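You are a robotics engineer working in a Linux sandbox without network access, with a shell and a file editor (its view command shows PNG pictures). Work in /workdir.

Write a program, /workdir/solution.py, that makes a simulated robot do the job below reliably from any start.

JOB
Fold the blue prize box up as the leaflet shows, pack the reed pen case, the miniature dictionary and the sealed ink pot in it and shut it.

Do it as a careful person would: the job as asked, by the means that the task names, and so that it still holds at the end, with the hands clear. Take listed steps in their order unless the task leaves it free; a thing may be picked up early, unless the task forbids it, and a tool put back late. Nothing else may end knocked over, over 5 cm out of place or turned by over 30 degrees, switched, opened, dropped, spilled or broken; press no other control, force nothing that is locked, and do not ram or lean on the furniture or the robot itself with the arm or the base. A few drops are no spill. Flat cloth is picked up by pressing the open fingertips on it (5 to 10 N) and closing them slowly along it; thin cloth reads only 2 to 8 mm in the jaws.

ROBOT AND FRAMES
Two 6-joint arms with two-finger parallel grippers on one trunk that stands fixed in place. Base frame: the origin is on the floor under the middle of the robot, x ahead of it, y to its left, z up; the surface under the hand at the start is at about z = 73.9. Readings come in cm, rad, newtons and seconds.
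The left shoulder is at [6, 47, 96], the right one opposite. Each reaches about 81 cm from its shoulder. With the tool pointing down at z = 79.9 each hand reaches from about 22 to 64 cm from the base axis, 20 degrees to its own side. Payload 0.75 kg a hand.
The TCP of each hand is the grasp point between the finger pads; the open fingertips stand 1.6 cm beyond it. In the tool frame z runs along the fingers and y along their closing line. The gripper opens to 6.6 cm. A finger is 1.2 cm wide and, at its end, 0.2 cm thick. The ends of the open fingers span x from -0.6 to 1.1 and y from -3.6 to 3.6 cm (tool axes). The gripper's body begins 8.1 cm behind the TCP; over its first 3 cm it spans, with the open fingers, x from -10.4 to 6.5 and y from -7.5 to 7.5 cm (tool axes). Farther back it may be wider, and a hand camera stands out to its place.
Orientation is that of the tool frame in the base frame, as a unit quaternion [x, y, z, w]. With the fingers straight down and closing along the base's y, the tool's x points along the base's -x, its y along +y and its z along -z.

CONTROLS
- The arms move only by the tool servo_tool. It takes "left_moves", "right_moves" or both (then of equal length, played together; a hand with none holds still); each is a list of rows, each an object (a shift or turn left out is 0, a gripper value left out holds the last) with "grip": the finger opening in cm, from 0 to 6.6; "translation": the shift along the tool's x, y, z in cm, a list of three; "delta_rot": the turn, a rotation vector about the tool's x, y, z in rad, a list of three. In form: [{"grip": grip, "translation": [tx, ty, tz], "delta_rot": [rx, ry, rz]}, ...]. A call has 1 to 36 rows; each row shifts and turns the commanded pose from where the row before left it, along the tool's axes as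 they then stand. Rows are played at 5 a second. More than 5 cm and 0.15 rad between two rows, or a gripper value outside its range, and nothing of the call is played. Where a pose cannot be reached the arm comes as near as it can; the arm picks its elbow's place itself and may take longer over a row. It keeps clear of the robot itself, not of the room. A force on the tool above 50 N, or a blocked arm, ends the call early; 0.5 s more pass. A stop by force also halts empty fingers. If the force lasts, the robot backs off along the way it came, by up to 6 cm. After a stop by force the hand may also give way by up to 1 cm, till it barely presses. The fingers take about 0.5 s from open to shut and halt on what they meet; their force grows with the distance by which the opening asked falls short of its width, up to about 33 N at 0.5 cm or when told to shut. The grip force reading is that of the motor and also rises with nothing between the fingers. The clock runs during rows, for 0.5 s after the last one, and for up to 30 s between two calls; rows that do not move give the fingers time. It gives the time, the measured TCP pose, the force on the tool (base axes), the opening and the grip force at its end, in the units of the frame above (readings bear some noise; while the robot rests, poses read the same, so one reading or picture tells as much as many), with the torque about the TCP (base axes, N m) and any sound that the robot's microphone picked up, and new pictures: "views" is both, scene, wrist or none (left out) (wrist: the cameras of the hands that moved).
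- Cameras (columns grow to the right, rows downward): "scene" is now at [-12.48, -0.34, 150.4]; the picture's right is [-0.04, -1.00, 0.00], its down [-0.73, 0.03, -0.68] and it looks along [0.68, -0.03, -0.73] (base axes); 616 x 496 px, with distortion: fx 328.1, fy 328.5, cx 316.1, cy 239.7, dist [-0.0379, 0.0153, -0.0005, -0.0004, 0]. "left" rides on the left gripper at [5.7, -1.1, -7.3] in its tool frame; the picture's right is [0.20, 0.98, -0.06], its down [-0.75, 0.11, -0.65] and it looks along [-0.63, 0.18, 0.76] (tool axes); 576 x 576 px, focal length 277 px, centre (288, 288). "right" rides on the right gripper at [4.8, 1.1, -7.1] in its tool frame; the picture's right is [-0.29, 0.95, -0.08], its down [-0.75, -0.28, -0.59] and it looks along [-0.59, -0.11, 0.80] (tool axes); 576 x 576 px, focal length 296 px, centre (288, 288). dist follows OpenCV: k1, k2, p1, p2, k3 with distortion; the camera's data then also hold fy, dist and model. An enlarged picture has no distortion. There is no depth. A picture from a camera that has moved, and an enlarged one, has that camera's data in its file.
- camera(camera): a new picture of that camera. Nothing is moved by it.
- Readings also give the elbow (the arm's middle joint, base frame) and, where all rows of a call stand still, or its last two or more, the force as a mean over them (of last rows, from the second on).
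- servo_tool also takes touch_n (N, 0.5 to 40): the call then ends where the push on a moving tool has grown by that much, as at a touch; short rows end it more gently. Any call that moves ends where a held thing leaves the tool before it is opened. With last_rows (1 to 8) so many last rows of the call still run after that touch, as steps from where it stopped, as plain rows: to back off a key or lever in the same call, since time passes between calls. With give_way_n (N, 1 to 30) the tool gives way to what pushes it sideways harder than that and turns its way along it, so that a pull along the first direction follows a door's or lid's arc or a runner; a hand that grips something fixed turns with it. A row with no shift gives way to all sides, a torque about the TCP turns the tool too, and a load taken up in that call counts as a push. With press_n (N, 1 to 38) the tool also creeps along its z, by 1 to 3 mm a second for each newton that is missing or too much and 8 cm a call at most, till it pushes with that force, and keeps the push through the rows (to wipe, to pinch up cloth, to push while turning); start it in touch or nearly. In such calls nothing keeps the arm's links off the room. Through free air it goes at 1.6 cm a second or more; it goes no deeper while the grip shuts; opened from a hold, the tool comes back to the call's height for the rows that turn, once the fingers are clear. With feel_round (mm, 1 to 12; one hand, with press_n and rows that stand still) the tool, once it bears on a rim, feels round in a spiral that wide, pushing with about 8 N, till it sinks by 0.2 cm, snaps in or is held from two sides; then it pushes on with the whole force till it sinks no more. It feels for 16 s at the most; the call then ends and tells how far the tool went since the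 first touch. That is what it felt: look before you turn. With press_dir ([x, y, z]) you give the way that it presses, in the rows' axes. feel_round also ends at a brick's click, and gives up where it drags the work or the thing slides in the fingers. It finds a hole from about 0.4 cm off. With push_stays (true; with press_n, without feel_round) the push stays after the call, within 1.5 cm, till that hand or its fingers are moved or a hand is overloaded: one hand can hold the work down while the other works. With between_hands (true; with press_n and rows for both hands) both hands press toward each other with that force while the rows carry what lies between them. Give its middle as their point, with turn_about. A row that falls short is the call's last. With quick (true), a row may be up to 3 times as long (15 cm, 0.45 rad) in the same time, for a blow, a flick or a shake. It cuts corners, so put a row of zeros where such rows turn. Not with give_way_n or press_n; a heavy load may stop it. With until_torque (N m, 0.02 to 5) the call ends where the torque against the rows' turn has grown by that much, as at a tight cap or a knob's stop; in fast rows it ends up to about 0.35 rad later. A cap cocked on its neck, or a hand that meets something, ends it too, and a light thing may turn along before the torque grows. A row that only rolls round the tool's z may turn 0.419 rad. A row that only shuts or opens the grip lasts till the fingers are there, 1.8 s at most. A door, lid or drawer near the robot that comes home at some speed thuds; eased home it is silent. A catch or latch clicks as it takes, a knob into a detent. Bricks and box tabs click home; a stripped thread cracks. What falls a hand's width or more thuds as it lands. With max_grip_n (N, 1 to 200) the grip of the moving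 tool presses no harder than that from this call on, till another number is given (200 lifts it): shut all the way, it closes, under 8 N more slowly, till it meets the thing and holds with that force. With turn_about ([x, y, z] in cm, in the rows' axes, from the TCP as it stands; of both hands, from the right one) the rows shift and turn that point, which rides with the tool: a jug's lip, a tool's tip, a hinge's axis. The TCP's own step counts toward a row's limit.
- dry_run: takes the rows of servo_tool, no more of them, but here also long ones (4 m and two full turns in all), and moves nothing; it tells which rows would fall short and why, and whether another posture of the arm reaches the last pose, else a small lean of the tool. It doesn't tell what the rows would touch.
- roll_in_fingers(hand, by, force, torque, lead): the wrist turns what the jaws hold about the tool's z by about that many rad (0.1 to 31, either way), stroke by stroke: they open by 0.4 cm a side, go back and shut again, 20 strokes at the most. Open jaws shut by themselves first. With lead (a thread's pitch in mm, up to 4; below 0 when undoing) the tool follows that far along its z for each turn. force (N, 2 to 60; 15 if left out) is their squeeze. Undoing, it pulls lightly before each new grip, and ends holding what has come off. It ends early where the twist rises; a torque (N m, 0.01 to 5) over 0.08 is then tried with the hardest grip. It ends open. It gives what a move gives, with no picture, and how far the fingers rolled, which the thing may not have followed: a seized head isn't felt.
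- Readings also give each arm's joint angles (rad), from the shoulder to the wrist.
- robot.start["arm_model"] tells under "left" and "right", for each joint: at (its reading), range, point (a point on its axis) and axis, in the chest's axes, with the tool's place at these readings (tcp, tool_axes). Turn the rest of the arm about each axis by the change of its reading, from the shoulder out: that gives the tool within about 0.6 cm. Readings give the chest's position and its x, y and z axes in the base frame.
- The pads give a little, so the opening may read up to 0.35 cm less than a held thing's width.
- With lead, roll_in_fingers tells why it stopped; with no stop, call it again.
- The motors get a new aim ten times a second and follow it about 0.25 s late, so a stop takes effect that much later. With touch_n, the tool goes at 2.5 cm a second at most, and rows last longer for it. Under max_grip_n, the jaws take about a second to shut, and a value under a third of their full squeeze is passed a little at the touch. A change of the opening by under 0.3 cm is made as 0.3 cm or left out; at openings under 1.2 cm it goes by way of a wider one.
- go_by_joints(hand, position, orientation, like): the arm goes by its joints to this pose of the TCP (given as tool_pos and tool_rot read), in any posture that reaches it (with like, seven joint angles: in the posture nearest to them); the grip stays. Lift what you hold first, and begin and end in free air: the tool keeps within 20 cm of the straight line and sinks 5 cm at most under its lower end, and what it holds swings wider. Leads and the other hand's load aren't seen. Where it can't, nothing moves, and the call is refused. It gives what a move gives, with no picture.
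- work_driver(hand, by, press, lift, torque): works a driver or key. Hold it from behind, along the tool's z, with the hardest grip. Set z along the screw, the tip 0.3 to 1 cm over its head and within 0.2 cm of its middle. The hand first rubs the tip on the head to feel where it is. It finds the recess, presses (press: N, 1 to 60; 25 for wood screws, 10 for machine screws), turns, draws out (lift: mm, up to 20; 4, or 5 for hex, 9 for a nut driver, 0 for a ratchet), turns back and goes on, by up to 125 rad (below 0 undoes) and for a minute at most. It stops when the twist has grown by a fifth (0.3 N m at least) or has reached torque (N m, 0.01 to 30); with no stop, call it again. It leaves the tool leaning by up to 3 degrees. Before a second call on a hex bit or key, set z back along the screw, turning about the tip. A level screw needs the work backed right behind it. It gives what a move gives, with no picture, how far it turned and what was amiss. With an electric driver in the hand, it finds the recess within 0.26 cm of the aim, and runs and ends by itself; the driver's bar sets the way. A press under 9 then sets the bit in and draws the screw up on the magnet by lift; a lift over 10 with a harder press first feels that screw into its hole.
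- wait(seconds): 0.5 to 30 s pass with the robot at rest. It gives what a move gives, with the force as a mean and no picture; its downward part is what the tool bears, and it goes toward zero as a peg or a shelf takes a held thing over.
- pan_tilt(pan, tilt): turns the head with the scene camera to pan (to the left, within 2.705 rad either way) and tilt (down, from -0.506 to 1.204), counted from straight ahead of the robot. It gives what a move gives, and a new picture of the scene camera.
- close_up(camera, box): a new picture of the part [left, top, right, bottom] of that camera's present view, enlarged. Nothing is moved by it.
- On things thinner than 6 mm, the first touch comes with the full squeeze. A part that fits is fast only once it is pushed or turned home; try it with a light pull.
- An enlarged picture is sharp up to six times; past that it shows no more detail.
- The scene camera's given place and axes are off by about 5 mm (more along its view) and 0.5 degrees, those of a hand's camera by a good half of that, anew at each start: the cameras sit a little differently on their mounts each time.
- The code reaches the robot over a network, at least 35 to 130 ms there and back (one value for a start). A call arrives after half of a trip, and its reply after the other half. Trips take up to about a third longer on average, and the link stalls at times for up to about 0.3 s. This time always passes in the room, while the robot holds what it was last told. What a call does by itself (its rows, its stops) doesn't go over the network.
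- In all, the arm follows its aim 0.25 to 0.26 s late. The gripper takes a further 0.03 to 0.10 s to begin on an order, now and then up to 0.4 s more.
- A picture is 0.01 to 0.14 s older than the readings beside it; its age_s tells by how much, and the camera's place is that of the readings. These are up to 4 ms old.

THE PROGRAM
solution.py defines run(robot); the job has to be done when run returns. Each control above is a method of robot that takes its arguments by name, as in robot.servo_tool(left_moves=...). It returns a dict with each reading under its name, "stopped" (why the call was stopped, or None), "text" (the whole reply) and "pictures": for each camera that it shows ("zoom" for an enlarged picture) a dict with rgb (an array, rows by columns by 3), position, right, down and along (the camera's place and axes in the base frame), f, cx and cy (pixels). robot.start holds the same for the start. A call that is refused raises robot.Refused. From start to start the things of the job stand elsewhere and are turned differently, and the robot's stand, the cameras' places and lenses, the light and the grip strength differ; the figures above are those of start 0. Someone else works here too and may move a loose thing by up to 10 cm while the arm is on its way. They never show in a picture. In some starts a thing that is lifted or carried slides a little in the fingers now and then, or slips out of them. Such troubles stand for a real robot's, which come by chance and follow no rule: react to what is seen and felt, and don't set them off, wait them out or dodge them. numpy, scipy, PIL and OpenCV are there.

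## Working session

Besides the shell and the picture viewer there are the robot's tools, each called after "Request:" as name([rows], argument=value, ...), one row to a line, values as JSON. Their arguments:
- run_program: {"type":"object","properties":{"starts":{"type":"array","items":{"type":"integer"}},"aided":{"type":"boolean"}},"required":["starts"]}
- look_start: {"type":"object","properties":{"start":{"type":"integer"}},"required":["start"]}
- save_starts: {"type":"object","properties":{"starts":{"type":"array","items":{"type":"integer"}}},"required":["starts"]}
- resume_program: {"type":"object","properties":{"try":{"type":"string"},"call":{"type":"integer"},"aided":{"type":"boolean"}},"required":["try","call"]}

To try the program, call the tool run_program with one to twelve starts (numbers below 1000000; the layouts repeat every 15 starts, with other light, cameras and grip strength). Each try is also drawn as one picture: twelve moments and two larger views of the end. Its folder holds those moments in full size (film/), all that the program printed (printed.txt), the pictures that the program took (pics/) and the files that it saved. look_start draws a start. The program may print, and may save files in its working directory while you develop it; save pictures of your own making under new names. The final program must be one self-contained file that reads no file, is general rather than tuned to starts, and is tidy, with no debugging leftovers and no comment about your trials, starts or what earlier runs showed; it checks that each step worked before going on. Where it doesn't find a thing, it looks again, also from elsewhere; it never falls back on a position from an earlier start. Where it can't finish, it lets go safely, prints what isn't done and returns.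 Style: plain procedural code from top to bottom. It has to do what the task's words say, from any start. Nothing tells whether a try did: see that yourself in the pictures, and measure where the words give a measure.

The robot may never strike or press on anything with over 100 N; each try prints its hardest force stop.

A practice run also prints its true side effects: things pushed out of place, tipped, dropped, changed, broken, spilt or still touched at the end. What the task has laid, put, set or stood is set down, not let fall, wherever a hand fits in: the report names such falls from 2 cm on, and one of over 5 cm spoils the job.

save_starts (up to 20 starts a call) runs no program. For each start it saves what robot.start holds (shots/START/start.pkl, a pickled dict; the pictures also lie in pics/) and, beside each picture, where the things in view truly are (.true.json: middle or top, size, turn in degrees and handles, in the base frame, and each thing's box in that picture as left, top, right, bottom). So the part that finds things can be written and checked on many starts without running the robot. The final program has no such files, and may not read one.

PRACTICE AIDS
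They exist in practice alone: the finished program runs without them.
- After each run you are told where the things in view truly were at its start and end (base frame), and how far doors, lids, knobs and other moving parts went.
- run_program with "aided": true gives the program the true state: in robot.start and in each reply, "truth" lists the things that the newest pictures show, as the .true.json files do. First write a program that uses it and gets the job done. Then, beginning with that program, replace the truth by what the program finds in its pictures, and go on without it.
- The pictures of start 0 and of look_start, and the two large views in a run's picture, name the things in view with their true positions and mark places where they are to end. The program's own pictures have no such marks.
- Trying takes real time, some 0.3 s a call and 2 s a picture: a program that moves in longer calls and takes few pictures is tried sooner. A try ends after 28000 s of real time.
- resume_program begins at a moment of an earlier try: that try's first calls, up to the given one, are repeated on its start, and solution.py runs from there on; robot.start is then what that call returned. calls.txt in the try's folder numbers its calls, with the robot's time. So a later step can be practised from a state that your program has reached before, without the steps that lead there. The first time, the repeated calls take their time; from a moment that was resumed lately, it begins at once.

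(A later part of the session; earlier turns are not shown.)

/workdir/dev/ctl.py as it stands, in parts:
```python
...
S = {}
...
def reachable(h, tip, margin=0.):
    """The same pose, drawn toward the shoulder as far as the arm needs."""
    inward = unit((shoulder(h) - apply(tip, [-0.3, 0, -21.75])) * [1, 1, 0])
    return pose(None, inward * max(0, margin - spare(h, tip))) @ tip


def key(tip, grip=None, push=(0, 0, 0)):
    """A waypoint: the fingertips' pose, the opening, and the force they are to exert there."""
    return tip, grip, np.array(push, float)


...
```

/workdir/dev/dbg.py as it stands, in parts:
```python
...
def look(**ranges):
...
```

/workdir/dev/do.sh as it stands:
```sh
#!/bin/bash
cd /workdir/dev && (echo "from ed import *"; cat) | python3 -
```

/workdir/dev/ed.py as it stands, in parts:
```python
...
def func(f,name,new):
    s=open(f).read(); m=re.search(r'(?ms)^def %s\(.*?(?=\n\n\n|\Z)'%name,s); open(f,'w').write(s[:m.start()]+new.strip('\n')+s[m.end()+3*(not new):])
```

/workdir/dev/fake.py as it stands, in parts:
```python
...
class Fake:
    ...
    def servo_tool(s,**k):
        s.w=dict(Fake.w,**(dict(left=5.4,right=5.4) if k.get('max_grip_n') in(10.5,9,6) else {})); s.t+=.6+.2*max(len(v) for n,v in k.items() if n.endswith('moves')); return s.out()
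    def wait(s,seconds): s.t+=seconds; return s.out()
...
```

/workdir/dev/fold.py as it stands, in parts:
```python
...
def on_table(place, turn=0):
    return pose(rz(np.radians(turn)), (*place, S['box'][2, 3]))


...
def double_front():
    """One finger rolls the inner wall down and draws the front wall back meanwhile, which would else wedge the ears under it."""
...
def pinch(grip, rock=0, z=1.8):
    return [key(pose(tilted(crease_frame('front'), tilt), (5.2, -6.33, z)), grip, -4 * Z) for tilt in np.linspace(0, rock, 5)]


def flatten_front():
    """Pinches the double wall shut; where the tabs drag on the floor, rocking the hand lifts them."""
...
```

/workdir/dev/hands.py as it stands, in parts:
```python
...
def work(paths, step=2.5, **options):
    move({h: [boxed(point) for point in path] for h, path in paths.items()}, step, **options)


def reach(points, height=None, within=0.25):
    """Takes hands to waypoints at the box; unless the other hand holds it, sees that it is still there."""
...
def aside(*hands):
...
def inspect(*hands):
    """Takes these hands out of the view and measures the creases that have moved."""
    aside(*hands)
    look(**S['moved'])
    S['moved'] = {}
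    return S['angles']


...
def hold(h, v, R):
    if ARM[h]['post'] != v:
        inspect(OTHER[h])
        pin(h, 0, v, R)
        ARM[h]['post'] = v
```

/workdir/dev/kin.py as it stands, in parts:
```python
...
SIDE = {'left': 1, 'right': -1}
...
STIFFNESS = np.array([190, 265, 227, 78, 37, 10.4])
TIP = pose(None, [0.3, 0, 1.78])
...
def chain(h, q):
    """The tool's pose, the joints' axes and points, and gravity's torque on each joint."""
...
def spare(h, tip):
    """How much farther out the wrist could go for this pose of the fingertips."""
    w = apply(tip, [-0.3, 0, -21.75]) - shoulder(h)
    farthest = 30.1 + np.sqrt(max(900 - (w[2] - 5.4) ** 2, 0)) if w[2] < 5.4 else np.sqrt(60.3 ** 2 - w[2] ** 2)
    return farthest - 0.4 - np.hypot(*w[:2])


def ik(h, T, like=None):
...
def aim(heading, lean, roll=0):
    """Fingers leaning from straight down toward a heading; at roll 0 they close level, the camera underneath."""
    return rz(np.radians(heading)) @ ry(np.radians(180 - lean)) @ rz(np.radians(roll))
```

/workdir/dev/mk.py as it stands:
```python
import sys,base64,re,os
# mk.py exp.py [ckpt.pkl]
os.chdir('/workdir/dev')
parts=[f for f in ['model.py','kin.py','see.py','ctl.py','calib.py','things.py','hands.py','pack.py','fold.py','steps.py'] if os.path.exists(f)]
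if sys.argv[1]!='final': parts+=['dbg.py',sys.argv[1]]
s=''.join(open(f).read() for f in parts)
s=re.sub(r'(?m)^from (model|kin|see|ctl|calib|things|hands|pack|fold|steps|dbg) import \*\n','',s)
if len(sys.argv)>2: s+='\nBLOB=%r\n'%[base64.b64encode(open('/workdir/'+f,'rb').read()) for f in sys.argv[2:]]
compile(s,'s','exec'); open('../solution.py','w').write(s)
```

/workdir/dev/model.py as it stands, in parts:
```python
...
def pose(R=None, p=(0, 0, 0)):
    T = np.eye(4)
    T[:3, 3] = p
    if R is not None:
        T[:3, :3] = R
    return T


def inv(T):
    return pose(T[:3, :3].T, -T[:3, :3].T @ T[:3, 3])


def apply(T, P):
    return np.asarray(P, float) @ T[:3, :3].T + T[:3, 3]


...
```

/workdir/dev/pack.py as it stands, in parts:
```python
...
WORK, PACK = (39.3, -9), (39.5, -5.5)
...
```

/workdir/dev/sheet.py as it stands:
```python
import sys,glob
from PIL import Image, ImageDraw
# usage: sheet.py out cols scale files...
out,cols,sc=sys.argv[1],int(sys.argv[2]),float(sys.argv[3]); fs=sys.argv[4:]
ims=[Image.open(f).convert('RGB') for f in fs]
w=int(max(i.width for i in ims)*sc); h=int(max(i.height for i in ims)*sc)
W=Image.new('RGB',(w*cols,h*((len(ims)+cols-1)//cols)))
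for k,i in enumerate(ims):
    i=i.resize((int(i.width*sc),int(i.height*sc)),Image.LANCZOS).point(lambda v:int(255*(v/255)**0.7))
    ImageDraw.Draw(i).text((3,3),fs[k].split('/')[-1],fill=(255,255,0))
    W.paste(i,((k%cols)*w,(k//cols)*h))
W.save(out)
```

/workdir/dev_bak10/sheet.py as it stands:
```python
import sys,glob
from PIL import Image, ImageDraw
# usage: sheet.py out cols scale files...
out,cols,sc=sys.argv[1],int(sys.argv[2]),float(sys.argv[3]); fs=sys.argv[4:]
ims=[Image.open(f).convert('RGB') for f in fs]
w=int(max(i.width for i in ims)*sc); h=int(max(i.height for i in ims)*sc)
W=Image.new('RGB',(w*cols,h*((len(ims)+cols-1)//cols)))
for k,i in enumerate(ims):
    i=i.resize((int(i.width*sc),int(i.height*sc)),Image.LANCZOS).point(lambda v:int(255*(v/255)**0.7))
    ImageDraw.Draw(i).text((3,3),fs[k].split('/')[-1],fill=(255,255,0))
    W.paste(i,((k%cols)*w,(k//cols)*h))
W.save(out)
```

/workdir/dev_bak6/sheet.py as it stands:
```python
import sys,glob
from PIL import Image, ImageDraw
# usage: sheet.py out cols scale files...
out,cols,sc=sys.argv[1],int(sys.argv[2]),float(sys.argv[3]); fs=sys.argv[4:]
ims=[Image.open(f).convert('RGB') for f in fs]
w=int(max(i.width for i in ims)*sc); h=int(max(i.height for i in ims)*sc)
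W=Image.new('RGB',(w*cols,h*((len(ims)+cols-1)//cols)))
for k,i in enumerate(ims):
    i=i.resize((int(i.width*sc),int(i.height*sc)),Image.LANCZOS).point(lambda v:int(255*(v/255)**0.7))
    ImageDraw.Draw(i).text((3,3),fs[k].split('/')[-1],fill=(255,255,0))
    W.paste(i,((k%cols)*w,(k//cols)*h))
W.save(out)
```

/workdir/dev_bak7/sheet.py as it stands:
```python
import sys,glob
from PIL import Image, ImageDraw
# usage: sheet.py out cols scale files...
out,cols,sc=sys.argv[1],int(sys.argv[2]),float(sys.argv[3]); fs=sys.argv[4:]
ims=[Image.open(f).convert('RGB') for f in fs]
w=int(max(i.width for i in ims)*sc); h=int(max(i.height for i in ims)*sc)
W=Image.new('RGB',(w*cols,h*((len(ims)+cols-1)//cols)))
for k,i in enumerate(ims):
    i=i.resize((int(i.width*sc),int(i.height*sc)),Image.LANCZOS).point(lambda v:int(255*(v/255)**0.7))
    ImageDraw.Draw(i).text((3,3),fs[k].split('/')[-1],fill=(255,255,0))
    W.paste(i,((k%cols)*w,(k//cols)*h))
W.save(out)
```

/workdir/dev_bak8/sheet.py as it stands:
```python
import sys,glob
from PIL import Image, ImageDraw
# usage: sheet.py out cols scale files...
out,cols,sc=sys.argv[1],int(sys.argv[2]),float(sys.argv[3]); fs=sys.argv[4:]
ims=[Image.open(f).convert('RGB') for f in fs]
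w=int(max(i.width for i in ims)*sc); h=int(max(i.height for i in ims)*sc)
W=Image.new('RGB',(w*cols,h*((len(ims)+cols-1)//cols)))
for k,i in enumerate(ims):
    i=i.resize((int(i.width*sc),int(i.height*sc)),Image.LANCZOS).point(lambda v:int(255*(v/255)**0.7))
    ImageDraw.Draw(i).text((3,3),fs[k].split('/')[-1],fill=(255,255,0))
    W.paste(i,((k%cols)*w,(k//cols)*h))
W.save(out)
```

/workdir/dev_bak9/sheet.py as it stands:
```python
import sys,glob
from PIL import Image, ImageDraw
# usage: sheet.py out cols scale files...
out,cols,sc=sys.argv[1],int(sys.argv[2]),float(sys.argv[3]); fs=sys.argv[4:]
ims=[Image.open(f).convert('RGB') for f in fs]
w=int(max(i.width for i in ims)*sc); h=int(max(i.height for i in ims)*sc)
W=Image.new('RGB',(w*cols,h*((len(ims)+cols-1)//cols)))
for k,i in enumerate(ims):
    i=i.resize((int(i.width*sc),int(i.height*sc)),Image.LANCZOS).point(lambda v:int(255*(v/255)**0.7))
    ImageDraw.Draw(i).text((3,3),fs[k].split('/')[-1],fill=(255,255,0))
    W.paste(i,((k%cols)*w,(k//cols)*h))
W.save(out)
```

View /tmp/a.png

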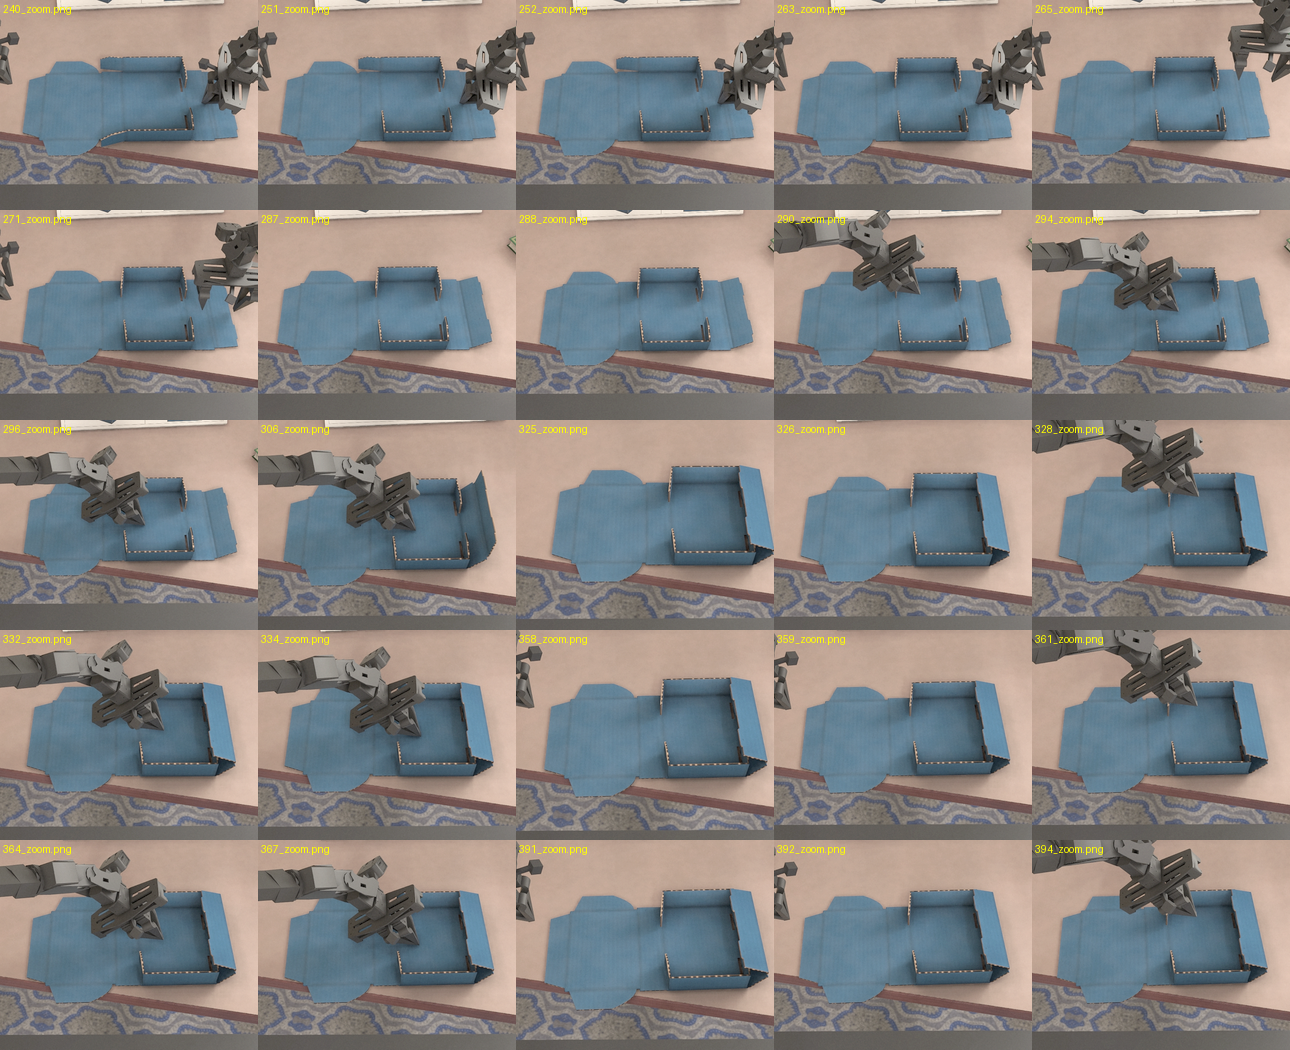

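```bash
cd /workdir && sed -n '264,283p' runs/122_start105/calls.txt | tr '\n' ';'; cat > solution.py <<'E'
import numpy as np
from scipy.spatial.transform import Rotation as Rot
def show(robot,r,tag):
    o=robot.camera(camera='scene')
    t={x['name'].replace('blue prize box','').strip():x for x in o['truth']}
    print(tag,{k:t[k]['now'] for k in ('front wall','wall top','inner wall') if k in t},t['']['centre'],t['']['yaw'],t.get('sealed ink pot',{}).get('centre'),'L',r['left_tool_pos'],r['left_wrist_force'],'R',r['right_tool_pos'],r['right_width'],r['right_wrist_force'],'click' in r['text'],r.get('stopped'))
def run(robot):
    r=robot.start; show(robot,r,'0')
    robot.close_up(camera='left',box=[130,200,450,520]); robot.close_up(camera='right',box=[100,150,500,550])
    if r['right_width']>2.5: return
    for i in range(5):
        d=Rot.from_quat(r['left_tool_rot']).inv().apply([0,0,-0.5])
        r=robot.servo_tool(left_moves=[{'translation':d.tolist()}]*2); show(robot,r,str(i+1))
        if r['stopped']: break
E
```

```text
264 486.1 s servo_tool;265 490.9 s servo_tool;266 491.0 s close_up;267 495.0 s servo_tool;268 495.8 s servo_tool;269 500.4 s servo_tool;270 504.7 s servo_tool;271 506.4 s servo_tool;272 509.2 s servo_tool;273 510.8 s servo_tool;274 514.0 s servo_tool;275 518.3 s servo_tool;276 519.1 s servo_tool;277 520.0 s servo_tool;278 522.8 s servo_tool;279 524.4 s wait;280 527.0 s servo_tool;281 529.5 s servo_tool;282 535.4 s servo_tool;283 535.4 s close_up;
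```

Request:
resume_program(try="122_start105", call=309, aided=true)

```text
start 105: the program ran to its end; ended at 593 s after 13 calls; force stops 2, the hardest at 50 N; side effects: prize front is still touched; prize inner is still touched; prize left side is still touched; picture: runs/124_start105/film.png
truly, at the start (base frame, cm): blue prize box middle [42.5, -12.3, 74.0], turned 2.0 degrees; reed pen case middle [42.8, 24.4, 75.0], turned -2.0 degrees; blue prize box inside top [42.5, -12.2, 74.2], turned 2.0 degrees; miniature dictionary middle [56.5, -37.8, 75.1], turned -62.0 degrees; sealed ink pot middle [36.2, -35.0, 75.5], turned -133.0 degrees; blue prize box inner wall middle [43.0, -26.1, 74.0], turned to 0.0 degrees (shut 90.0, open 0.0); blue prize box wall top middle [42.9, -23.6, 74.0], turned to -0.0 degrees (shut 90.0, open 0.0); blue prize box left front ear middle [32.0, -21.7, 74.0], turned to -0.0 degrees (shut 90.0, open 0.0); blue prize box front wall middle [42.8, -21.2, 74.0], turned to -0.0 degrees (shut 90.0, open 0.0); blue prize box left back ear middle [31.4, -3.9, 74.0], turned to 0.0 degrees (shut 90.0, open 0.0); blue prize box left lid wing middle [32.1, 4.7, 74.0], turned to 0.0 degrees (shut 90.0, open 0.0); blue prize box left side middle [31.7, -12.7, 74.0], turned to 0.0 degrees (shut 90.0, open 0.0); blue prize box right front ear middle [53.6, -21.0, 74.0], turned to -0.0 degrees (shut 90.0, open 0.0); blue prize box back wall middle [42.2, -3.5, 74.0], turned to -0.0 degrees (shut 90.0, open 0.0); blue prize box lid middle [41.9, 4.8, 74.0], turned to -0.0 degrees (shut 90.0, open 0.0); blue prize box lid flap middle [41.7, 12.6, 74.0], turned to 0.0 degrees (shut 90.0, open 0.0)
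truly, at the end (base frame, cm): blue prize box middle [39.9, -9.9, 74.4], turned 0.0 degrees; reed pen case middle [43.2, 30.3, 75.0], turned -1.0 degrees; blue prize box inside top [39.9, -9.7, 74.5], turned 0.0 degrees; miniature dictionary middle [56.5, -37.8, 75.1], turned -62.0 degrees; sealed ink pot middle [40.5, -38.0, 75.5], turned 179.0 degrees; blue prize box left front ear middle [33.7, -16.2, 76.4], turned to 89.6 degrees (shut 90.0, open 0.0); blue prize box left side middle [31.0, -9.8, 76.2], turned to 87.0 degrees (shut 90.0, open 0.0); blue prize box inner wall middle [39.7, -15.6, 77.0], turned to 118.8 degrees (shut 90.0, open 0.0); blue prize box front wall middle [39.7, -16.5, 76.5], turned to 90.1 degrees (shut 90.0, open 0.0); blue prize box wall top middle [39.6, -16.3, 78.9], turned to 50.3 degrees (shut 90.0, open 0.0); blue prize box right side middle [48.5, -9.9, 76.9], turned to 87.3 degrees (shut 90.0, open 0.0); blue prize box left back ear middle [33.5, -3.4, 76.4], turned to 86.4 degrees (shut 90.0, open 0.0); blue prize box right back ear middle [46.2, -3.3, 76.9], turned to 83.0 degrees (shut 90.0, open 0.0); blue prize box back wall middle [40.0, -1.0, 74.4], turned to 0.5 degrees (shut 90.0, open 0.0); blue prize box left lid wing middle [30.2, 7.6, 74.1], turned to 0.4 degrees (shut 90.0, open 0.0); blue prize box lid middle [40.0, 7.2, 74.5], turned to -0.0 degrees (shut 90.0, open 0.0)
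truly, parts that move: blue prize box inner wall turns from 90 (shut) to 0 (open) degrees: 0 at the start, 0 to 125.2 on the way, 118.8 at the end; blue prize box wall top turns from 90 (shut) to 0 (open) degrees: -0 at the start, -0 to 60.5 on the way, 50.3 at the end; blue prize box left front ear turns from 90 (shut) to 0 (open) degrees: -0 at the start, -31.1 to 149.4 on the way, 89.6 at the end; blue prize box front wall turns from 90 (shut) to 0 (open) degrees: -0 at the start, -0.1 to 90.7 on the way, 90.1 at the end; blue prize box left back ear turns from 90 (shut) to 0 (open) degrees: 0 at the start, -31.1 to 146.9 on the way, 86.4 at the end; blue prize box left lid wing turns from 90 (shut) to 0 (open) degrees: 0 at the start, 0 to 0.4 on the way, 0.4 at the end; blue prize box left side turns from 90 (shut) to 0 (open) degrees: 0 at the start, 0 to 147.2 on the way, 87 at the end; blue prize box right front ear turns from 90 (shut) to 0 (open) degrees: -0 at the start, -23.8 to 147.7 on the way, 89.6 at the end
0 {'front wall': 89.8, 'wall top': 53.1, 'inner wall': 116.7} [40.0, -9.8, 74.0] 0.0 [40.5, -38.0, 75.5] L [32.36, -13.87, 78.82] [3.9, -14.0, 21.4] R [45.46, -16.62, 77.59] 1.48 [-0.7, 0.7, 0.8] False None
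1 {'front wall': 89.6, 'wall top': 52.6, 'inner wall': 115.6} [40.0, -9.9, 74.0] -1.0 [40.5, -38.0, 75.5] L [32.36, -13.88, 78.81] [-1.3, -0.3, 24.5] R [45.46, -16.62, 77.59] 1.48 [0.2, 0.9, -0.1] False None
2 {'front wall': 90.1, 'wall top': 51.0, 'inner wall': 119.1} [40.0, -9.8, 74.0] 0.0 [40.5, -38.0, 75.5] L [33.38, -13.43, 77.83] [5.3, -5.1, 22.4] R [45.44, -16.67, 77.58] 1.48 [0.7, 2.4, 1.3] False None
3 {'front wall': 89.9, 'wall top': 50.9, 'inner wall': 117.5} [40.0, -9.9, 74.0] 0.0 [40.5, -38.0, 75.5] L [33.64, -13.4, 77.59] [9.7, -10.4, 26.6] R [45.42, -16.63, 77.6] 1.46 [-0.1, 1.3, 1.8] False None
4 {'front wall': 89.9, 'wall top': 50.9, 'inner wall': 116.9} [40.0, -9.9, 74.1] -1.0 [40.5, -38.0, 75.5] L [34.03, -13.35, 77.26] [12.7, -16.3, 31.7] R [45.41, -16.61, 77.6] 1.48 [-1.5, 0.8, 1.1] False None
5 {'front wall': 90.1, 'wall top': 50.3, 'inner wall': 118.8} [39.9, -9.9, 74.4] 0.0 [40.5, -38.0, 75.5] L [33.99, -13.25, 77.07] [10.8, -12.7, 27.6] R [45.44, -16.54, 77.61] 1.48 [-2.2, -1.7, 0.5] False None
```

```bash
cd /workdir && ls runs/124_start105/pics | head -20; python3 dev/sheet.py /tmp/a.png 2 1 runs/124_start105/pics/*zoom.png
```

```text
355_scene.json
355_scene.png
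356_zoom.json
356_zoom.png
357_zoom.json
357_zoom.png
359_scene.json
359_scene.png
361_scene.json
361_scene.png
363_scene.json
363_scene.png
365_scene.json
365_scene.png
367_scene.json
367_scene.png
```

View /tmp/a.png

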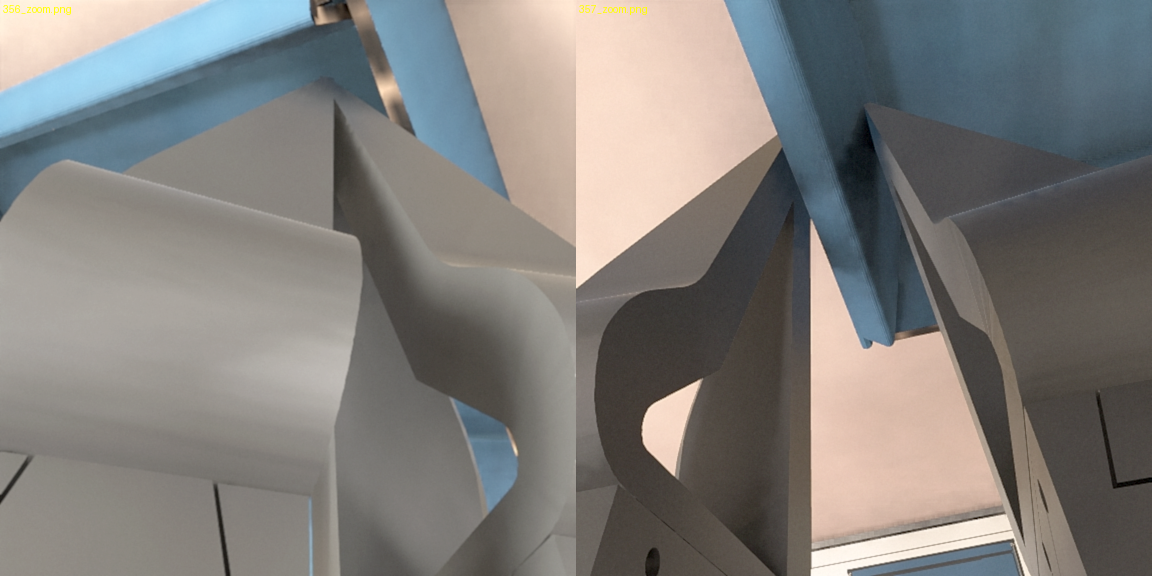

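```bash
cd /workdir
python3 - <<'E'
import re
s=open('/workdir/dev/kin.py').read()
print(s[:900])
for name in ['aim','spare']:
    m=re.search(r'^def %s\(.*?(?=^def |\Z)'%name,s,re.S|re.M); print(m.group(0))
E
cat > /tmp/s.py <<'E'
import sys; sys.path.insert(0,'/workdir/dev')
from steps import *
np.set_printoptions(precision=1,suppress=True)
for y,hd,lean in ((-9,-41,28),(-3,-41,28),(-3,-20,28),(-1,-20,28),(-3,-20,35),(-3,-25,35),(-9,-25,35)):
    tip=pose(aim(hd,lean,-90),(33,y-6.25,78.6)); h='left'
    q=ik(h,reachable(h,tip)@inv(TIP)); _,ax,pt,_=chain(h,q); J=np.cross(ax,tip[:3,3]-pt)
    Cm=J.T/STIFFNESS@J/100
    print(y,hd,lean,'spare %.1f'%spare(h,tip),np.degrees(q),'F per 0.5deg j1',np.linalg.solve(Cm,J[1]*np.radians(.5)),'j2',np.linalg.solve(Cm,J[2]*np.radians(.5)),'defl/27N',Cm@[0,0,27])
E
python3 /tmp/s.py; ls runs/123_start105/ck_1[678]* runs/123_start103/ck_1[678]* runs/116*/ck_1[678]*; cat dev/res.sh
```

```text
from model import *
# ---------------------------------------------------------------- the arms

SIDE = {'left': 1, 'right': -1}
LOW = np.array([-3.054, -1.815, 0.035, -3.054, -1.833, -3.054])
HIGH = np.array([3.054, 1.222, 3.107, 3.054, 2.199, 3.054])
LINKS = np.array([[0, 0, 0], [5.96, 0, 30], [0, 0, 20], [0, 0, 10], [0, 0, 10.47], [0, 0, 9.5]])
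WEIGHTS = np.array([0, 0.078, 0.032, 0.04, 0.04, 0.03])
STIFFNESS = np.array([190, 265, 227, 78, 37, 10.4])
TIP = pose(None, [0.3, 0, 1.78])


def shoulder(h):
    return np.array([6., 47 * SIDE[h], 96])


def chain(h, q):
    """The tool's pose, the joints' axes and points, and gravity's torque on each joint."""
    R, p, axes, points = np.eye(3), shoulder(h), [], []
    for j in range(6):
        pitch = j in (1, 2, 4)
        axes.append(R[:, 1 if pitch else 2])
        points.append(p)
        R = R @ (ry(q[j]) if pitch else rz(q[j]))
     
def aim(heading, lean, roll=0):
    """Fingers leaning from straight down toward a heading; at roll 0 they close level, the camera underneath."""
    return rz(np.radians(heading)) @ ry(np.radians(180 - lean)) @ rz(np.radians(roll))



def spare(h, tip):
    """How much farther out the wrist could go for this pose of the fingertips."""
    w = apply(tip, [-0.3, 0, -21.75]) - shoulder(h)
    farthest = 30.1 + np.sqrt(max(900 - (w[2] - 5.4) ** 2, 0)) if w[2] < 5.4 else np.sqrt(60.3 ** 2 - w[2] ** 2)
    return farthest - 0.4 - np.hypot(*w[:2])



-9 -41 28 spare 0.8 [ -70.6   62.8   40.    16.7   53.6 -126.7] F per 0.5deg j1 [ 0.9 -1.8 -3.3] j2 [-0.3  0.6 -0.9] defl/27N [ 1.2 -3.4  7. ]
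-3 -41 28 spare 6.4 [ -68.4   48.3   68.9   20.    39.3 -130.4] F per 0.5deg j1 [ 1.2 -2.1 -3.9] j2 [-0.7  1.1 -0.6] defl/27N [ 1.2 -3.5  6. ]
-3 -20 28 spare 4.2 [ -71.5   53.1   59.2   27.5   52.7 -155.6] F per 0.5deg j1 [ 0.9 -1.4 -3.5] j2 [-0.5  1.  -0.8] defl/27N [ 1.1 -2.9  5.6]
-1 -20 28 spare 6.1 [ -70.9   49.    67.4   28.9   48.8 -157.3] F per 0.5deg j1 [ 1.  -1.4 -3.6] j2 [-0.7  1.1 -0.8] defl/27N [ 1.1 -2.9  5.3]
-3 -20 35 spare 5.3 [ -73.4   51.5   65.4   38.7   47.5 -166.2] F per 0.5deg j1 [ 1.  -1.4 -3.5] j2 [-0.8  1.2 -0.7] defl/27N [ 1.  -2.8  5.6]
-3 -25 35 spare 6.2 [ -72.7   49.9   68.7   38.4   43.  -162.1] F per 0.5deg j1 [ 1.1 -1.7 -3.6] j2 [-0.9  1.3 -0.6] defl/27N [ 0.9 -3.   5.7]
-9 -25 35 spare 0.4 [ -74.4   64.8   38.6   31.5   56.4 -152.4] F per 0.5deg j1 [ 0.9 -1.5 -3.1] j2 [-0.3  0.7 -0.9] defl/27N [ 1.1 -3.1  6.8]
runs/116_start95/ck_16_270.pkl
runs/116_start95/ck_17_332.pkl
runs/116_start95/ck_18_348.pkl
runs/123_start103/ck_16_265.pkl
runs/123_start103/ck_17_300.pkl
runs/123_start103/ck_18_319.pkl
runs/123_start105/ck_16_228.pkl
runs/123_start105/ck_17_262.pkl
runs/123_start105/ck_18_345.pkl
#!/bin/bash
# res.sh 'run1 run2 (globs)' ck 'python settings'  -> builds solution.py for resume_program
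cd /workdir; f=$(for r in $1; do ls runs/$r/ck_$2_*.pkl; done); echo "$3" > dev/e2.py; python3 dev/mk.py e2.py $f; echo $f
```

```bash
cd /workdir && for s in 102 103 105; do echo "-- $s"; sed -n '/== 17/,$p' runs/123_start$s/log.txt | grep -o "^== [0-9]*\|held\| top=[0-9]*\| inner=[0-9]*" | tr '\n' ' '; echo; done; grep -n "'front'\|'top'\|'inner'" dev/model.py; sed -n '/== 28/,/== 29/p' runs/123_start103/log.txt; sed -n '/== 27/,/== 28/p' runs/123_start105/log.txt | cut -c1-200
```

```text
-- 102
== 17  inner=28 held  inner=59  top=12  inner=33  top=2 == 18 held  inner=92  top=88 == 19  inner=94  top=86 held  inner=96 held == 20 held == 21 held == 22 held == 23 held held == 24 held == 25  top=84 == 26 == 27 == 28 == 29 held held 
-- 103
== 17  inner=17 held  inner=40  top=20  inner=20  top=9 == 18 held  inner=93  top=87 == 19 held held == 20 held == 21 held == 22 held == 23 held == 24 held == 25  inner=95  top=84 == 26 == 27 == 28 == 29 held held 
-- 105
== 17  inner=27 held  inner=56  top=11  inner=30  top=2 == 18 held  inner=107  top=69  inner=72  top=39 == 18  inner=90  top=89 == 18 held == 19  inner=92 held  top=87 held == 20  inner=94 held == 21 held held == 22 held == 23 held held == 24 held == 25  top=85 == 26 == 27 == 27 == 28 == 29 held held held 
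87:        'front': ('floor', (0, -6.65), (-1, 0), mirrored([(8.79, -10.97), (8.79, -6.65)])),
88:        'top': ('front', (0, -10.97), (-1, 0), mirrored([(8.39, -11.64), (8.39, -10.97)])),
89:        'inner': ('top', (0, -11.64), (-1, 0), mirrored([(8.07, -15.76), (8.39, -11.64)])),
133:                tab = 0.41 * (name == 'inner' and p[1] < -15 and 3.05 < abs(p[0]) < 6.45)
== 28 pack pot #480 t1001 real 876
   see #481 scene pot [56] [ 41.3 -47.8] [  1.1 -42.1  -0.2] [3.3 3.3 2.1] err [-0.1  0.1] 2
   look #482 d0.0 s0.73 (39.3 -5.8 1.3)   
   see #484 right pot [35] [ 41.4 -48. ] [  1.2 -42.2  -0.2] [3.5 3.1 2. ] err [ 0. -0.] -0
   THING pot [41.8, -47.8, 76.7] -> [44.7, -7.0, 82.6] -89.0 0
   look #491 d0.1 s0.71 (39.2 -5.8 1.2)   
   THING pot [44.7, -7.0, 82.6] -> [44.2, -7.1, 77.0] -89.0 0
   see #497 scene pot [0, 59] [44.2 -7.3] [ 5.  -1.6  0.2] [3.6 3.6 2. ] err [ 0.3 -0.1] 0
   look #498 d0.1 s0.71 (39.3 -5.8 1.4)   
== 29 shut_lid  #498 t1036 real 902
== 27 pack dictionary #501 t1005 real 952
   see #502 scene dictionary [12] [ 57.8 -37. ] [ 18.3 -32.   -0.1] [8.4 5.3 2.4] err [0.2 0. ] -0
   look #503 d0.0 s0.71 (39.2 -5.1 0.5)   
   CHECK 504 {'right far': -1.4}
   THING dictionary [56.5, -37.8, 75.1] -> [58.0, -36.2, 75.1] -62.0 0
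   see #505 right dictionary [20] [ 58.3 -36.5] [ 18.8 -31.5  -0.1] [8.3 5.6 2.4] err [-0.9 -1. ] -0
   CHECK 506 {'right far': -2.5}
   CHECK 511 {'right far': -3.7}
   ERROR pack dictionary the grip has missed
    right goal [ 18.77 -31.53   0.86] at [ 18.65 -31.54   0.89] push [0. 0. 0.] F [2.4, -0.3, -4.2] w 0.0 16.3
   let_go widths 6.55 0.0
   THING dictionary [58.0, -36.2, 75.1] -> [62.2, -31.6, 75.1] -63.0 0
   look #519 d0.0 s0.74 (39.3 -5.1 0.4)   
== 27 pack dictionary #519 t1031 real 967
   see #520 scene dictionary [15] [ 63.5 -30.7] [ 24.1 -25.8  -0.1] [8.4 5.4 2.4] err [0.2 0.1] 1
   see #522 scene dictionary [] 
   see #522 scene dictionary [68] [ 65.4 -31.6] [ 26.  -26.6  -0.1] [8.2 5.  0.5] err [ 2.1 -0.8] 0
   see #523 scene dictionary [16] [ 63.5 -30.8] [ 24.1 -25.8  -0.1] [8.5 5.4 2.4] err [0.2 0.1] 0
   look #524 d0.0 s0.74 (39.3 -5.1 0.4)   
   CHECK 525 {'right far': -6.5}
   see #526 right dictionary [23] [ 63.3 -30.9] [ 23.9 -26.   -0.1] [8.5 5.6 2.3] err [ 0.  -0.1] 1
   CHECK 527 {'right far': -7.2}
   CHECK 532 {'right far': -8.5}
   THING dictionary [62.2, -31.6, 75.1] -> [35.7, -7.0, 80.7] -91.0 0
   look #540 d0.0 s0.70 (39.3 -5.1 0.5)   
   THING dictionary [35.7, -7.0, 80.7] -> [35.6, -6.7, 75.4] -90.0 0
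   see #545 scene dictionary [7] [36.6 -6.3] [-2.7 -1.1  0.2] [8.1 5.7 2.6] err [ 0.1 -0.1] 1
   look #546 d0.1 s0.81 (39.2 -5.3 0.8)   
== 28 pack pot #546 t1069 real 997
```

```bash
cd /workdir && for d in runs/109_start* runs/113_start* runs/098_start*; do echo -n "$d "; sed -n '/== 17/,$p' $d/log.txt | grep -o "^== 1[789]\| top=[0-9]*\| inner=[0-9]*" | tr -d '\n' | sed 's/inner=/i/g; s/top=/t/g'; echo; done
```

```text
runs/109_start83 == 17 i27 i55 t11 i29 t2== 18 i94 t87== 19 i96 t85 t83
runs/109_start84 == 17 i24 i56 t12 i31 t2== 18 i94 t86== 19 i96 t85 t82
runs/109_start85 == 17 i24 i53 t12 i28 t2== 18 i93 t87== 19 i96 t85 i97 t82
runs/109_start86 == 17 i21 t2 i47 t15 i25 t4== 18 i96 t85== 19 t82
runs/109_start87 == 17 i21 t2 i50 t14 i28 t4== 18 i91 t89== 19 i93 t88 t86
runs/109_start88 == 17 i21 t2 i46 t15 i24 t4== 18 i95 t85== 19 i97 t83 t81
runs/109_start89 == 17 i28 i59 t11 i32 t2== 18 i91 t89== 19 i93 t88 i95 t86 t84
runs/109_start90 == 17 i23 i52 t14 i28 t2== 18 i94 t86 i93== 19 i95 t82 i97
runs/113_start94 == 17 i26 i54 t11 i28 t2== 18 i94 t86
runs/113_start95 
runs/098_start73 == 17 i5 t13 i19 t38 i8 t20== 18 i90 t88== 19 i92 t87
runs/098_start74 == 17 t15 i10 t47 i2 t25== 18 i90 t89== 19== 19== 19== 19 i92 t87
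runs/098_start75 == 17 t15 i11 t44 i2 t23== 18 i90 t89== 19 i92 t87 t86 i93
runs/098_start76 == 17 i20 t2 i47 t16 i25 t6== 18 i95 t85 i93== 19 i96 t84 i97 t82 i99 t80
runs/098_start77 == 17 i11 t8 i30 t32 i15 t16== 18 i90 t89== 19 i92 t86 i94
runs/098_start78 == 17 i20 t4 i45 t18 i24 t7== 18 i92 t88== 19 t86 i95 t84 i96 t82
runs/098_start79 == 17 i6 t13 i19 t40 i8 t21== 18 i86 t94== 19 i88 t90 i91 t88
runs/098_start80 == 17 t15 i12 t43 i3 t23== 18 i91 t88== 19 i94 t86
runs/098_start81 == 17 i21 t2 i47 t15 i25 t4== 18 i95 t85 i93== 19 i94 i97 t82 i98 t80
runs/098_start82 == 17 t14 i10 t44 i2 t24== 18 i88 t92== 19 i90 t89 i92
```

```bash
cd /workdir && grep -n "SQUEEZES =" -r runs/098_start75/solution.py runs/109_start83/solution.py; python3 - <<'E'
import re
s=open('/workdir/runs/098_start75/solution.py').read()
m=re.search(r'^def start_fold\(.*?(?=^def |\Z)',s,re.S|re.M); print(m.group(0)[-1100:]); print(re.search(r"'top': \(4.79.*",s).group(0))
E
dev/do.sh <<'E'
func('fold','roll_front','''def press_ridge(force):
    """One fingertip presses on the double wall's ridge; the lower one bears on the wall's inner face, so that it can't slip off."""
    def at(v, z, down=0, outward=0):
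        return key(pose(aim(-20, 28, -90), (-5.7, v, z)), 2, -down * Z - outward * Y)

    clicks = S['clicks']
    reach({'left': at(-5.2, 5.6)}, within=0.15)
    work({'left': [at(-5.2, 4.6), at(-5.75, 4.6, 0, 2), *(at(-5.75, 4.2, share * force, 2 + 3 * share) for share in (0.25, 0.5, 0.75, 1))]}, 0.3)
    for _ in range(4):
        if S['clicks'] == clicks:
            work({'right': pinch(1.4) + pinch(0)})
    work({'right': pinch(1.4)})
    wait(7)
    work({'left': [at(-5.75, 4.2, force / 2, 2), at(-5.75, 4.2), at(-5.2, 7)]})


def roll_front():
    """The right hand pinches the double wall shut and slides the box toward the left, which presses the tabs into the floor."""
    hold('left', 2.2, aim(-90, 40, -90))
    double_front()
    if flatten_front():
        work({'right': pinch(1.3)})
        aside('left')
        S['box'] = on_table((WORK[0], -3.5))
        work({'right': pinch(1.3)}, 0.8, turn=0.04)
        look()
        S['tries']['inner'] += 1
        press_ridge(min(26 + 3 * S['tries']['inner'], 35))
    work({'right': pinch(6.6)})
    if inspect(*SIDE)['front'] > 80 and S['clicks']:
        S['locked'] = dict.fromkeys(('front', 'top', 'inner', 'far', 'near', 'far_fe', 'near_fe'), 90)
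        S['angles'].update(S['locked'])
    return bool(S['locked'])
''')
E
cat dev/ed.py; python3 dev/mk.py e0.py; python3 dev/fake.py 0 2>&1 | tail -3;  grep -v click /tmp/fake/log.txt | grep -B1 CHECK | head -30
```

```text
runs/109_start83/solution.py:1285:SQUEEZES = (20, 14, 22, 11)
 0.5 * span - 2.6) for z, force in ((0.85, 0), (0.5, 2))]
    work({h: landing + [at(6, 0.45, span, force) for force in (2, 2, 2, 10, 20, press)]}, 0.3)
    for tilt in range(5, -2, -1):
        work({h: [at(tilt, max(0.1 * tilt - 0.15, HALF), span, press)]})
        inner_tip_bears = (S['box'] @ C)[:3, 1] @ S['reply'][h + '_ft_torque'] > -0.05
        if inner_tip_bears and tilt < 5:
            break
    squeeze = S['squeezes'][0]
    work({h: [at(tilt, HALF, 3, press)] * 2}, max_grip_n=squeeze)
    for last, limit, relief in ((-4, 13, 0), (-13, 12, 0), (-22, 9, 3), (-roll, 6, 6)):
        press -= relief
        work({h: [at(a, 0.2, 3, press) for a in range(last, tilt, 3)][::-1]}, max_grip_n=min(squeeze, limit))
        tilt = last
        if width_of(h) < span - 1.2:
            break
    move({h: [key(tip_of(h), 3, -press * k * Z) for k in (0.7, 0.4)] + [key(tip_of(h), width_of(h) + 0.4)] * 2})
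    move({h: [raised(tip_of(h), 4)]}, 0.7, max_grip_n=200)
    inspect(h)
    if not is_started(name):
        S['squeezes'] = S['squeezes'][1:] + [squeeze]
    return is_started(name)



import re,os
os.chdir('/workdir/dev')
def sub(f,a,b,n=1):
    s=open(f).read(); assert s.count(a)>=1,(f,a); open(f,'w').write(s.replace(a,b) if n==0 else s.replace(a,b,n))
def func(f,name,new):
    s=open(f).read(); m=re.search(r'(?ms)^def %s\(.*?(?=\n\n\n|\Z)'%name,s); open(f,'w').write(s[:m.start()]+new.strip('\n')+s[m.end()+3*(not new):])
The box is folded, packed and shut.
time 756.5999999999998 calls 231
== 11 fold_wall near #42 t105 real 0
   CHECK 47 {'hands': -0.2}
--
== 19 raise_back  #111 t347 real 1
   CHECK 118 {'left low': -0.3}
   CHECK 119 {'hands': -0.3}
   CHECK 122 {'left low': -0.3}
--
   PUT miniature dictionary [ 56.5 -37.8] [-2.6  -1.25] lean 21
   CHECK 191 {'right far': -0.7}
   CHECK 192 {'right far': -1.5}
   CHECK 193 {'right far': -2.6}Traceback (most recent call last):
  File "<stdin>", line 3, in <module>
AttributeError: 'NoneType' object has no attribute 'group'
Traceback (most recent call last):
  File "<stdin>", line 2, in <module>
  File "/workdir/dev/ed.py", line 6, in func
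    s=open(f).read(); m=re.search(r'(?ms)^def %s\(.*?(?=\n\n\n|\Z)'%name,s); open(f,'w').write(s[:m.start()]+new.strip('\n')+s[m.end()+3*(not new):])
      ~~~~^^^
FileNotFoundError: [Errno 2] No such file or directory: 'fold'
```

```bash
cd /workdir && grep -n "squeezes=" runs/098_start75/solution.py | cut -c1-220; grep -n "'top'" runs/098_start75/solution.py | head -5 | cut -c1-200; sed -i "s/^def func(f,name,new):/def func(f,name,new):\n    f=f if '.' in f else f+'.py'/; s/^def sub(f,a,b,n=1):/def sub(f,a,b,n=1):\n    f=f if '.' in f else f+'.py'/" dev/ed.py
dev/do.sh <<'E'
func('fold','roll_front','''def press_ridge(force):
    """One fingertip presses on the double wall's ridge; the lower one bears on the wall's inner face, so that it can't slip off."""
    def at(v, z, down=0, outward=0):
        return key(pose(aim(-20, 28, -90), (-5.7, v, z)), 2, -down * Z - outward * Y)

    clicks = S['clicks']
    reach({'left': at(-5.2, 5.6)}, within=0.15)
    work({'left': [at(-5.2, 4.6), at(-5.75, 4.6, 0, 2), *(at(-5.75, 4.2, share * force, 2 + 3 * share) for share in (0.25, 0.5, 0.75, 1))]}, 0.3)
    for _ in range(4):
        if S['clicks'] == clicks:
            work({'right': pinch(1.4) + pinch(0)})
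    work({'right': pinch(1.4)})
    wait(7)
    work({'left': [at(-5.75, 4.2, force / 2, 2), at(-5.75, 4.2), at(-5.2, 7)]})


def roll_front():
    """The right hand pinches the double wall shut and slides the box toward the left, which presses the tabs into the floor."""
    hold('left', 2.2, aim(-90, 40, -90))
    double_front()
    if flatten_front():
        work({'right': pinch(1.3)})
        aside('left')
        S['box'] = on_table((WORK[0], -3.5))
        work({'right': pinch(1.3)}, 0.8, turn=0.04)
        look()
        S['tries']['inner'] += 1
        press_ridge(min(26 + 3 * S['tries']['inner'], 35))
    work({'right': pinch(6.6)})
    if inspect(*SIDE)['front'] > 80 and S['clicks']:
        S['locked'] = dict.fromkeys(('front', 'top', 'inner', 'far', 'near', 'far_fe', 'near_fe'), 90)
        S['angles'].update(S['locked'])
    return bool(S['locked'])
''')
E
python3 dev/mk.py e0.py; python3 dev/fake.py 0 2>&1 | tail -3;  grep -v click /tmp/fake/log.txt | grep -A4 "== 18"; ls runs/123_start102/ck_16*; dev/res.sh "123_start105 123_start102 116_start95" 16 "D.update(rec=True,held=True,maxfail=3,steps=2,trace=lambda n:1)"
```

```text
516:             locked={}, clicks=0, squeezes=[10.5, 7.5, 13], tuck=106)
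1727:    s,a,n,D['skip'],t=min((pickle.loads(base64.b64decode(b)) for b in BLOB),key=lambda c:sum(abs(joints(c[0]['reply'],h)-joints(robot.start,h)).sum() for h in SIDE)); S.update(tuck=106,clicks=0,squeezes=[10.5,7.5,13
88:        'top': ('front', (0, -10.97), (-1, 0), mirrored([(8.39, -11.64), (8.39, -10.97)])),
89:        'inner': ('top', (0, -11.64), (-1, 0), mirrored([(8.07, -15.76), (8.39, -11.64)])),
1266:    'top': ('right', WORK, 4.79, 0, 0, 6.2, 28, 42),
1350:    return S['angles'][name] + S['angles']['inner'] * (name == 'top') > 9
1445:    persist(start_fold, 'top')
The box is folded, packed and shut.
time 756.5999999999998 calls 231
== 18 roll_front  #104 t324 real 1
== 19 raise_back  #111 t347 real 1
   CHECK 118 {'left low': -0.3}
   CHECK 119 {'hands': -0.3}
   CHECK 122 {'left low': -0.3}
runs/123_start102/ck_16_237.pkl
runs/123_start105/ck_16_228.pkl runs/123_start102/ck_16_237.pkl runs/116_start95/ck_16_270.pkl
```

Request:
resume_program(try="123_start105", call=228, aided=true)

```text
start 105: the program ran to its end; ended at 542 s after 58 calls; force stops 0; side effects: none; picture: runs/125_start105/film.png
truly, at the start (base frame, cm): blue prize box middle [42.5, -12.3, 74.0], turned 2.0 degrees; reed pen case middle [42.8, 24.4, 75.0], turned -2.0 degrees; blue prize box inside top [42.5, -12.2, 74.2], turned 2.0 degrees; miniature dictionary middle [56.5, -37.8, 75.1], turned -62.0 degrees; sealed ink pot middle [36.2, -35.0, 75.5], turned -133.0 degrees; blue prize box inner wall middle [43.0, -26.1, 74.0], turned to 0.0 degrees (shut 90.0, open 0.0); blue prize box wall top middle [42.9, -23.6, 74.0], turned to -0.0 degrees (shut 90.0, open 0.0); blue prize box left front ear middle [32.0, -21.7, 74.0], turned to -0.0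 degrees (shut 90.0, open 0.0); blue prize box front wall middle [42.8, -21.2, 74.0], turned to -0.0 degrees (shut 90.0, open 0.0); blue prize box left back ear middle [31.4, -3.9, 74.0], turned to 0.0 degrees (shut 90.0, open 0.0); blue prize box left lid wing middle [32.1, 4.7, 74.0], turned to 0.0 degrees (shut 90.0, open 0.0); blue prize box left side middle [31.7, -12.7, 74.0], turned to 0.0 degrees (shut 90.0, open 0.0); blue prize box right front ear middle [53.6, -21.0, 74.0], turned to -0.0 degrees (shut 90.0, open 0.0); blue prize box back wall middle [42.2, -3.5, 74.0], turned to -0.0 degrees (shut 90.0, open 0.0); blue prize box lid middle [41.9, 4.8, 74.0], turned to -0.0 degrees (shut 90.0, open 0.0); blue prize box lid flap middle [41.7, 12.6, 74.0], turned to 0.0 degrees (shut 90.0, open 0.0)
truly, at the end (base frame, cm): blue prize box middle [38.4, -5.0, 74.0], turned 0.0 degrees; reed pen case middle [43.2, 30.2, 75.0], turned -1.0 degrees; blue prize box inside top [38.4, -4.8, 74.2], turned 0.0 degrees; sealed ink pot middle [40.2, -38.0, 75.5], turned 179.0 degrees; blue prize box lid flap middle [38.3, 20.0, 74.0], turned to 0.0 degrees (shut 90.0, open 0.0); blue prize box wall top middle [38.4, -11.4, 78.4], turned to 81.2 degrees (shut 90.0, open 0.0); blue prize box lid middle [38.3, 12.1, 74.0], turned to -0.0 degrees (shut 90.0, open 0.0); blue prize box front wall middle [38.4, -11.7, 76.2], turned to 89.4 degrees (shut 90.0, open 0.0); blue prize box left front ear middle [32.5, -11.4, 76.2], turned to 89.5 degrees (shut 90.0, open 0.0); blue prize box inner wall middle [38.4, -11.0, 76.3], turned to 97.7 degrees (shut 90.0, open 0.0); blue prize box left lid wing middle [28.5, 12.4, 74.0], turned to 0.0 degrees (shut 90.0, open 0.0);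 blue prize box right lid wing middle [48.1, 12.4, 74.0], turned to 0.0 degrees (shut 90.0, open 0.0); blue prize box back wall middle [38.4, 3.8, 74.0], turned to 0.0 degrees (shut 90.0, open 0.0); blue prize box left side middle [29.7, -5.0, 76.2], turned to 88.8 degrees (shut 90.0, open 0.0); blue prize box left back ear middle [32.1, 1.4, 76.2], turned to 86.5 degrees (shut 90.0, open 0.0); blue prize box right side middle [47.1, -5.0, 76.2], turned to 88.8 degrees (shut 90.0, open 0.0)
truly, parts that move: blue prize box inner wall turns from 90 (shut) to 0 (open) degrees: 0 at the start, 0 to 124.1 on the way, 97.7 at the end; blue prize box wall top turns from 90 (shut) to 0 (open) degrees: -0 at the start, -0 to 81.3 on the way, 81.2 at the end; blue prize box left front ear turns from 90 (shut) to 0 (open) degrees: -0 at the start, -29.8 to 145.8 on the way, 89.5 at the end; blue prize box front wall turns from 90 (shut) to 0 (open) degrees: -0 at the start, -0.1 to 90.7 on the way, 89.4 at the end; blue prize box left back ear turns from 90 (shut) to 0 (open) degrees: 0 at the start, -29.7 to 147 on the way, 86.5 at the end; blue prize box left lid wing turns from 90 (shut) to 0 (open) degrees: 0 at the start, 0 to 0 on the way, 0 at the end; blue prize box left side turns from 90 (shut) to 0 (open) degrees: 0 at the start, 0 to 147 on the way, 88.8 at the end; blue prize box right front ear turns from 90 (shut) to 0 (open) degrees: -0 at the start, -23.2 to 146.7 on the way, 89.5 at the end
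```

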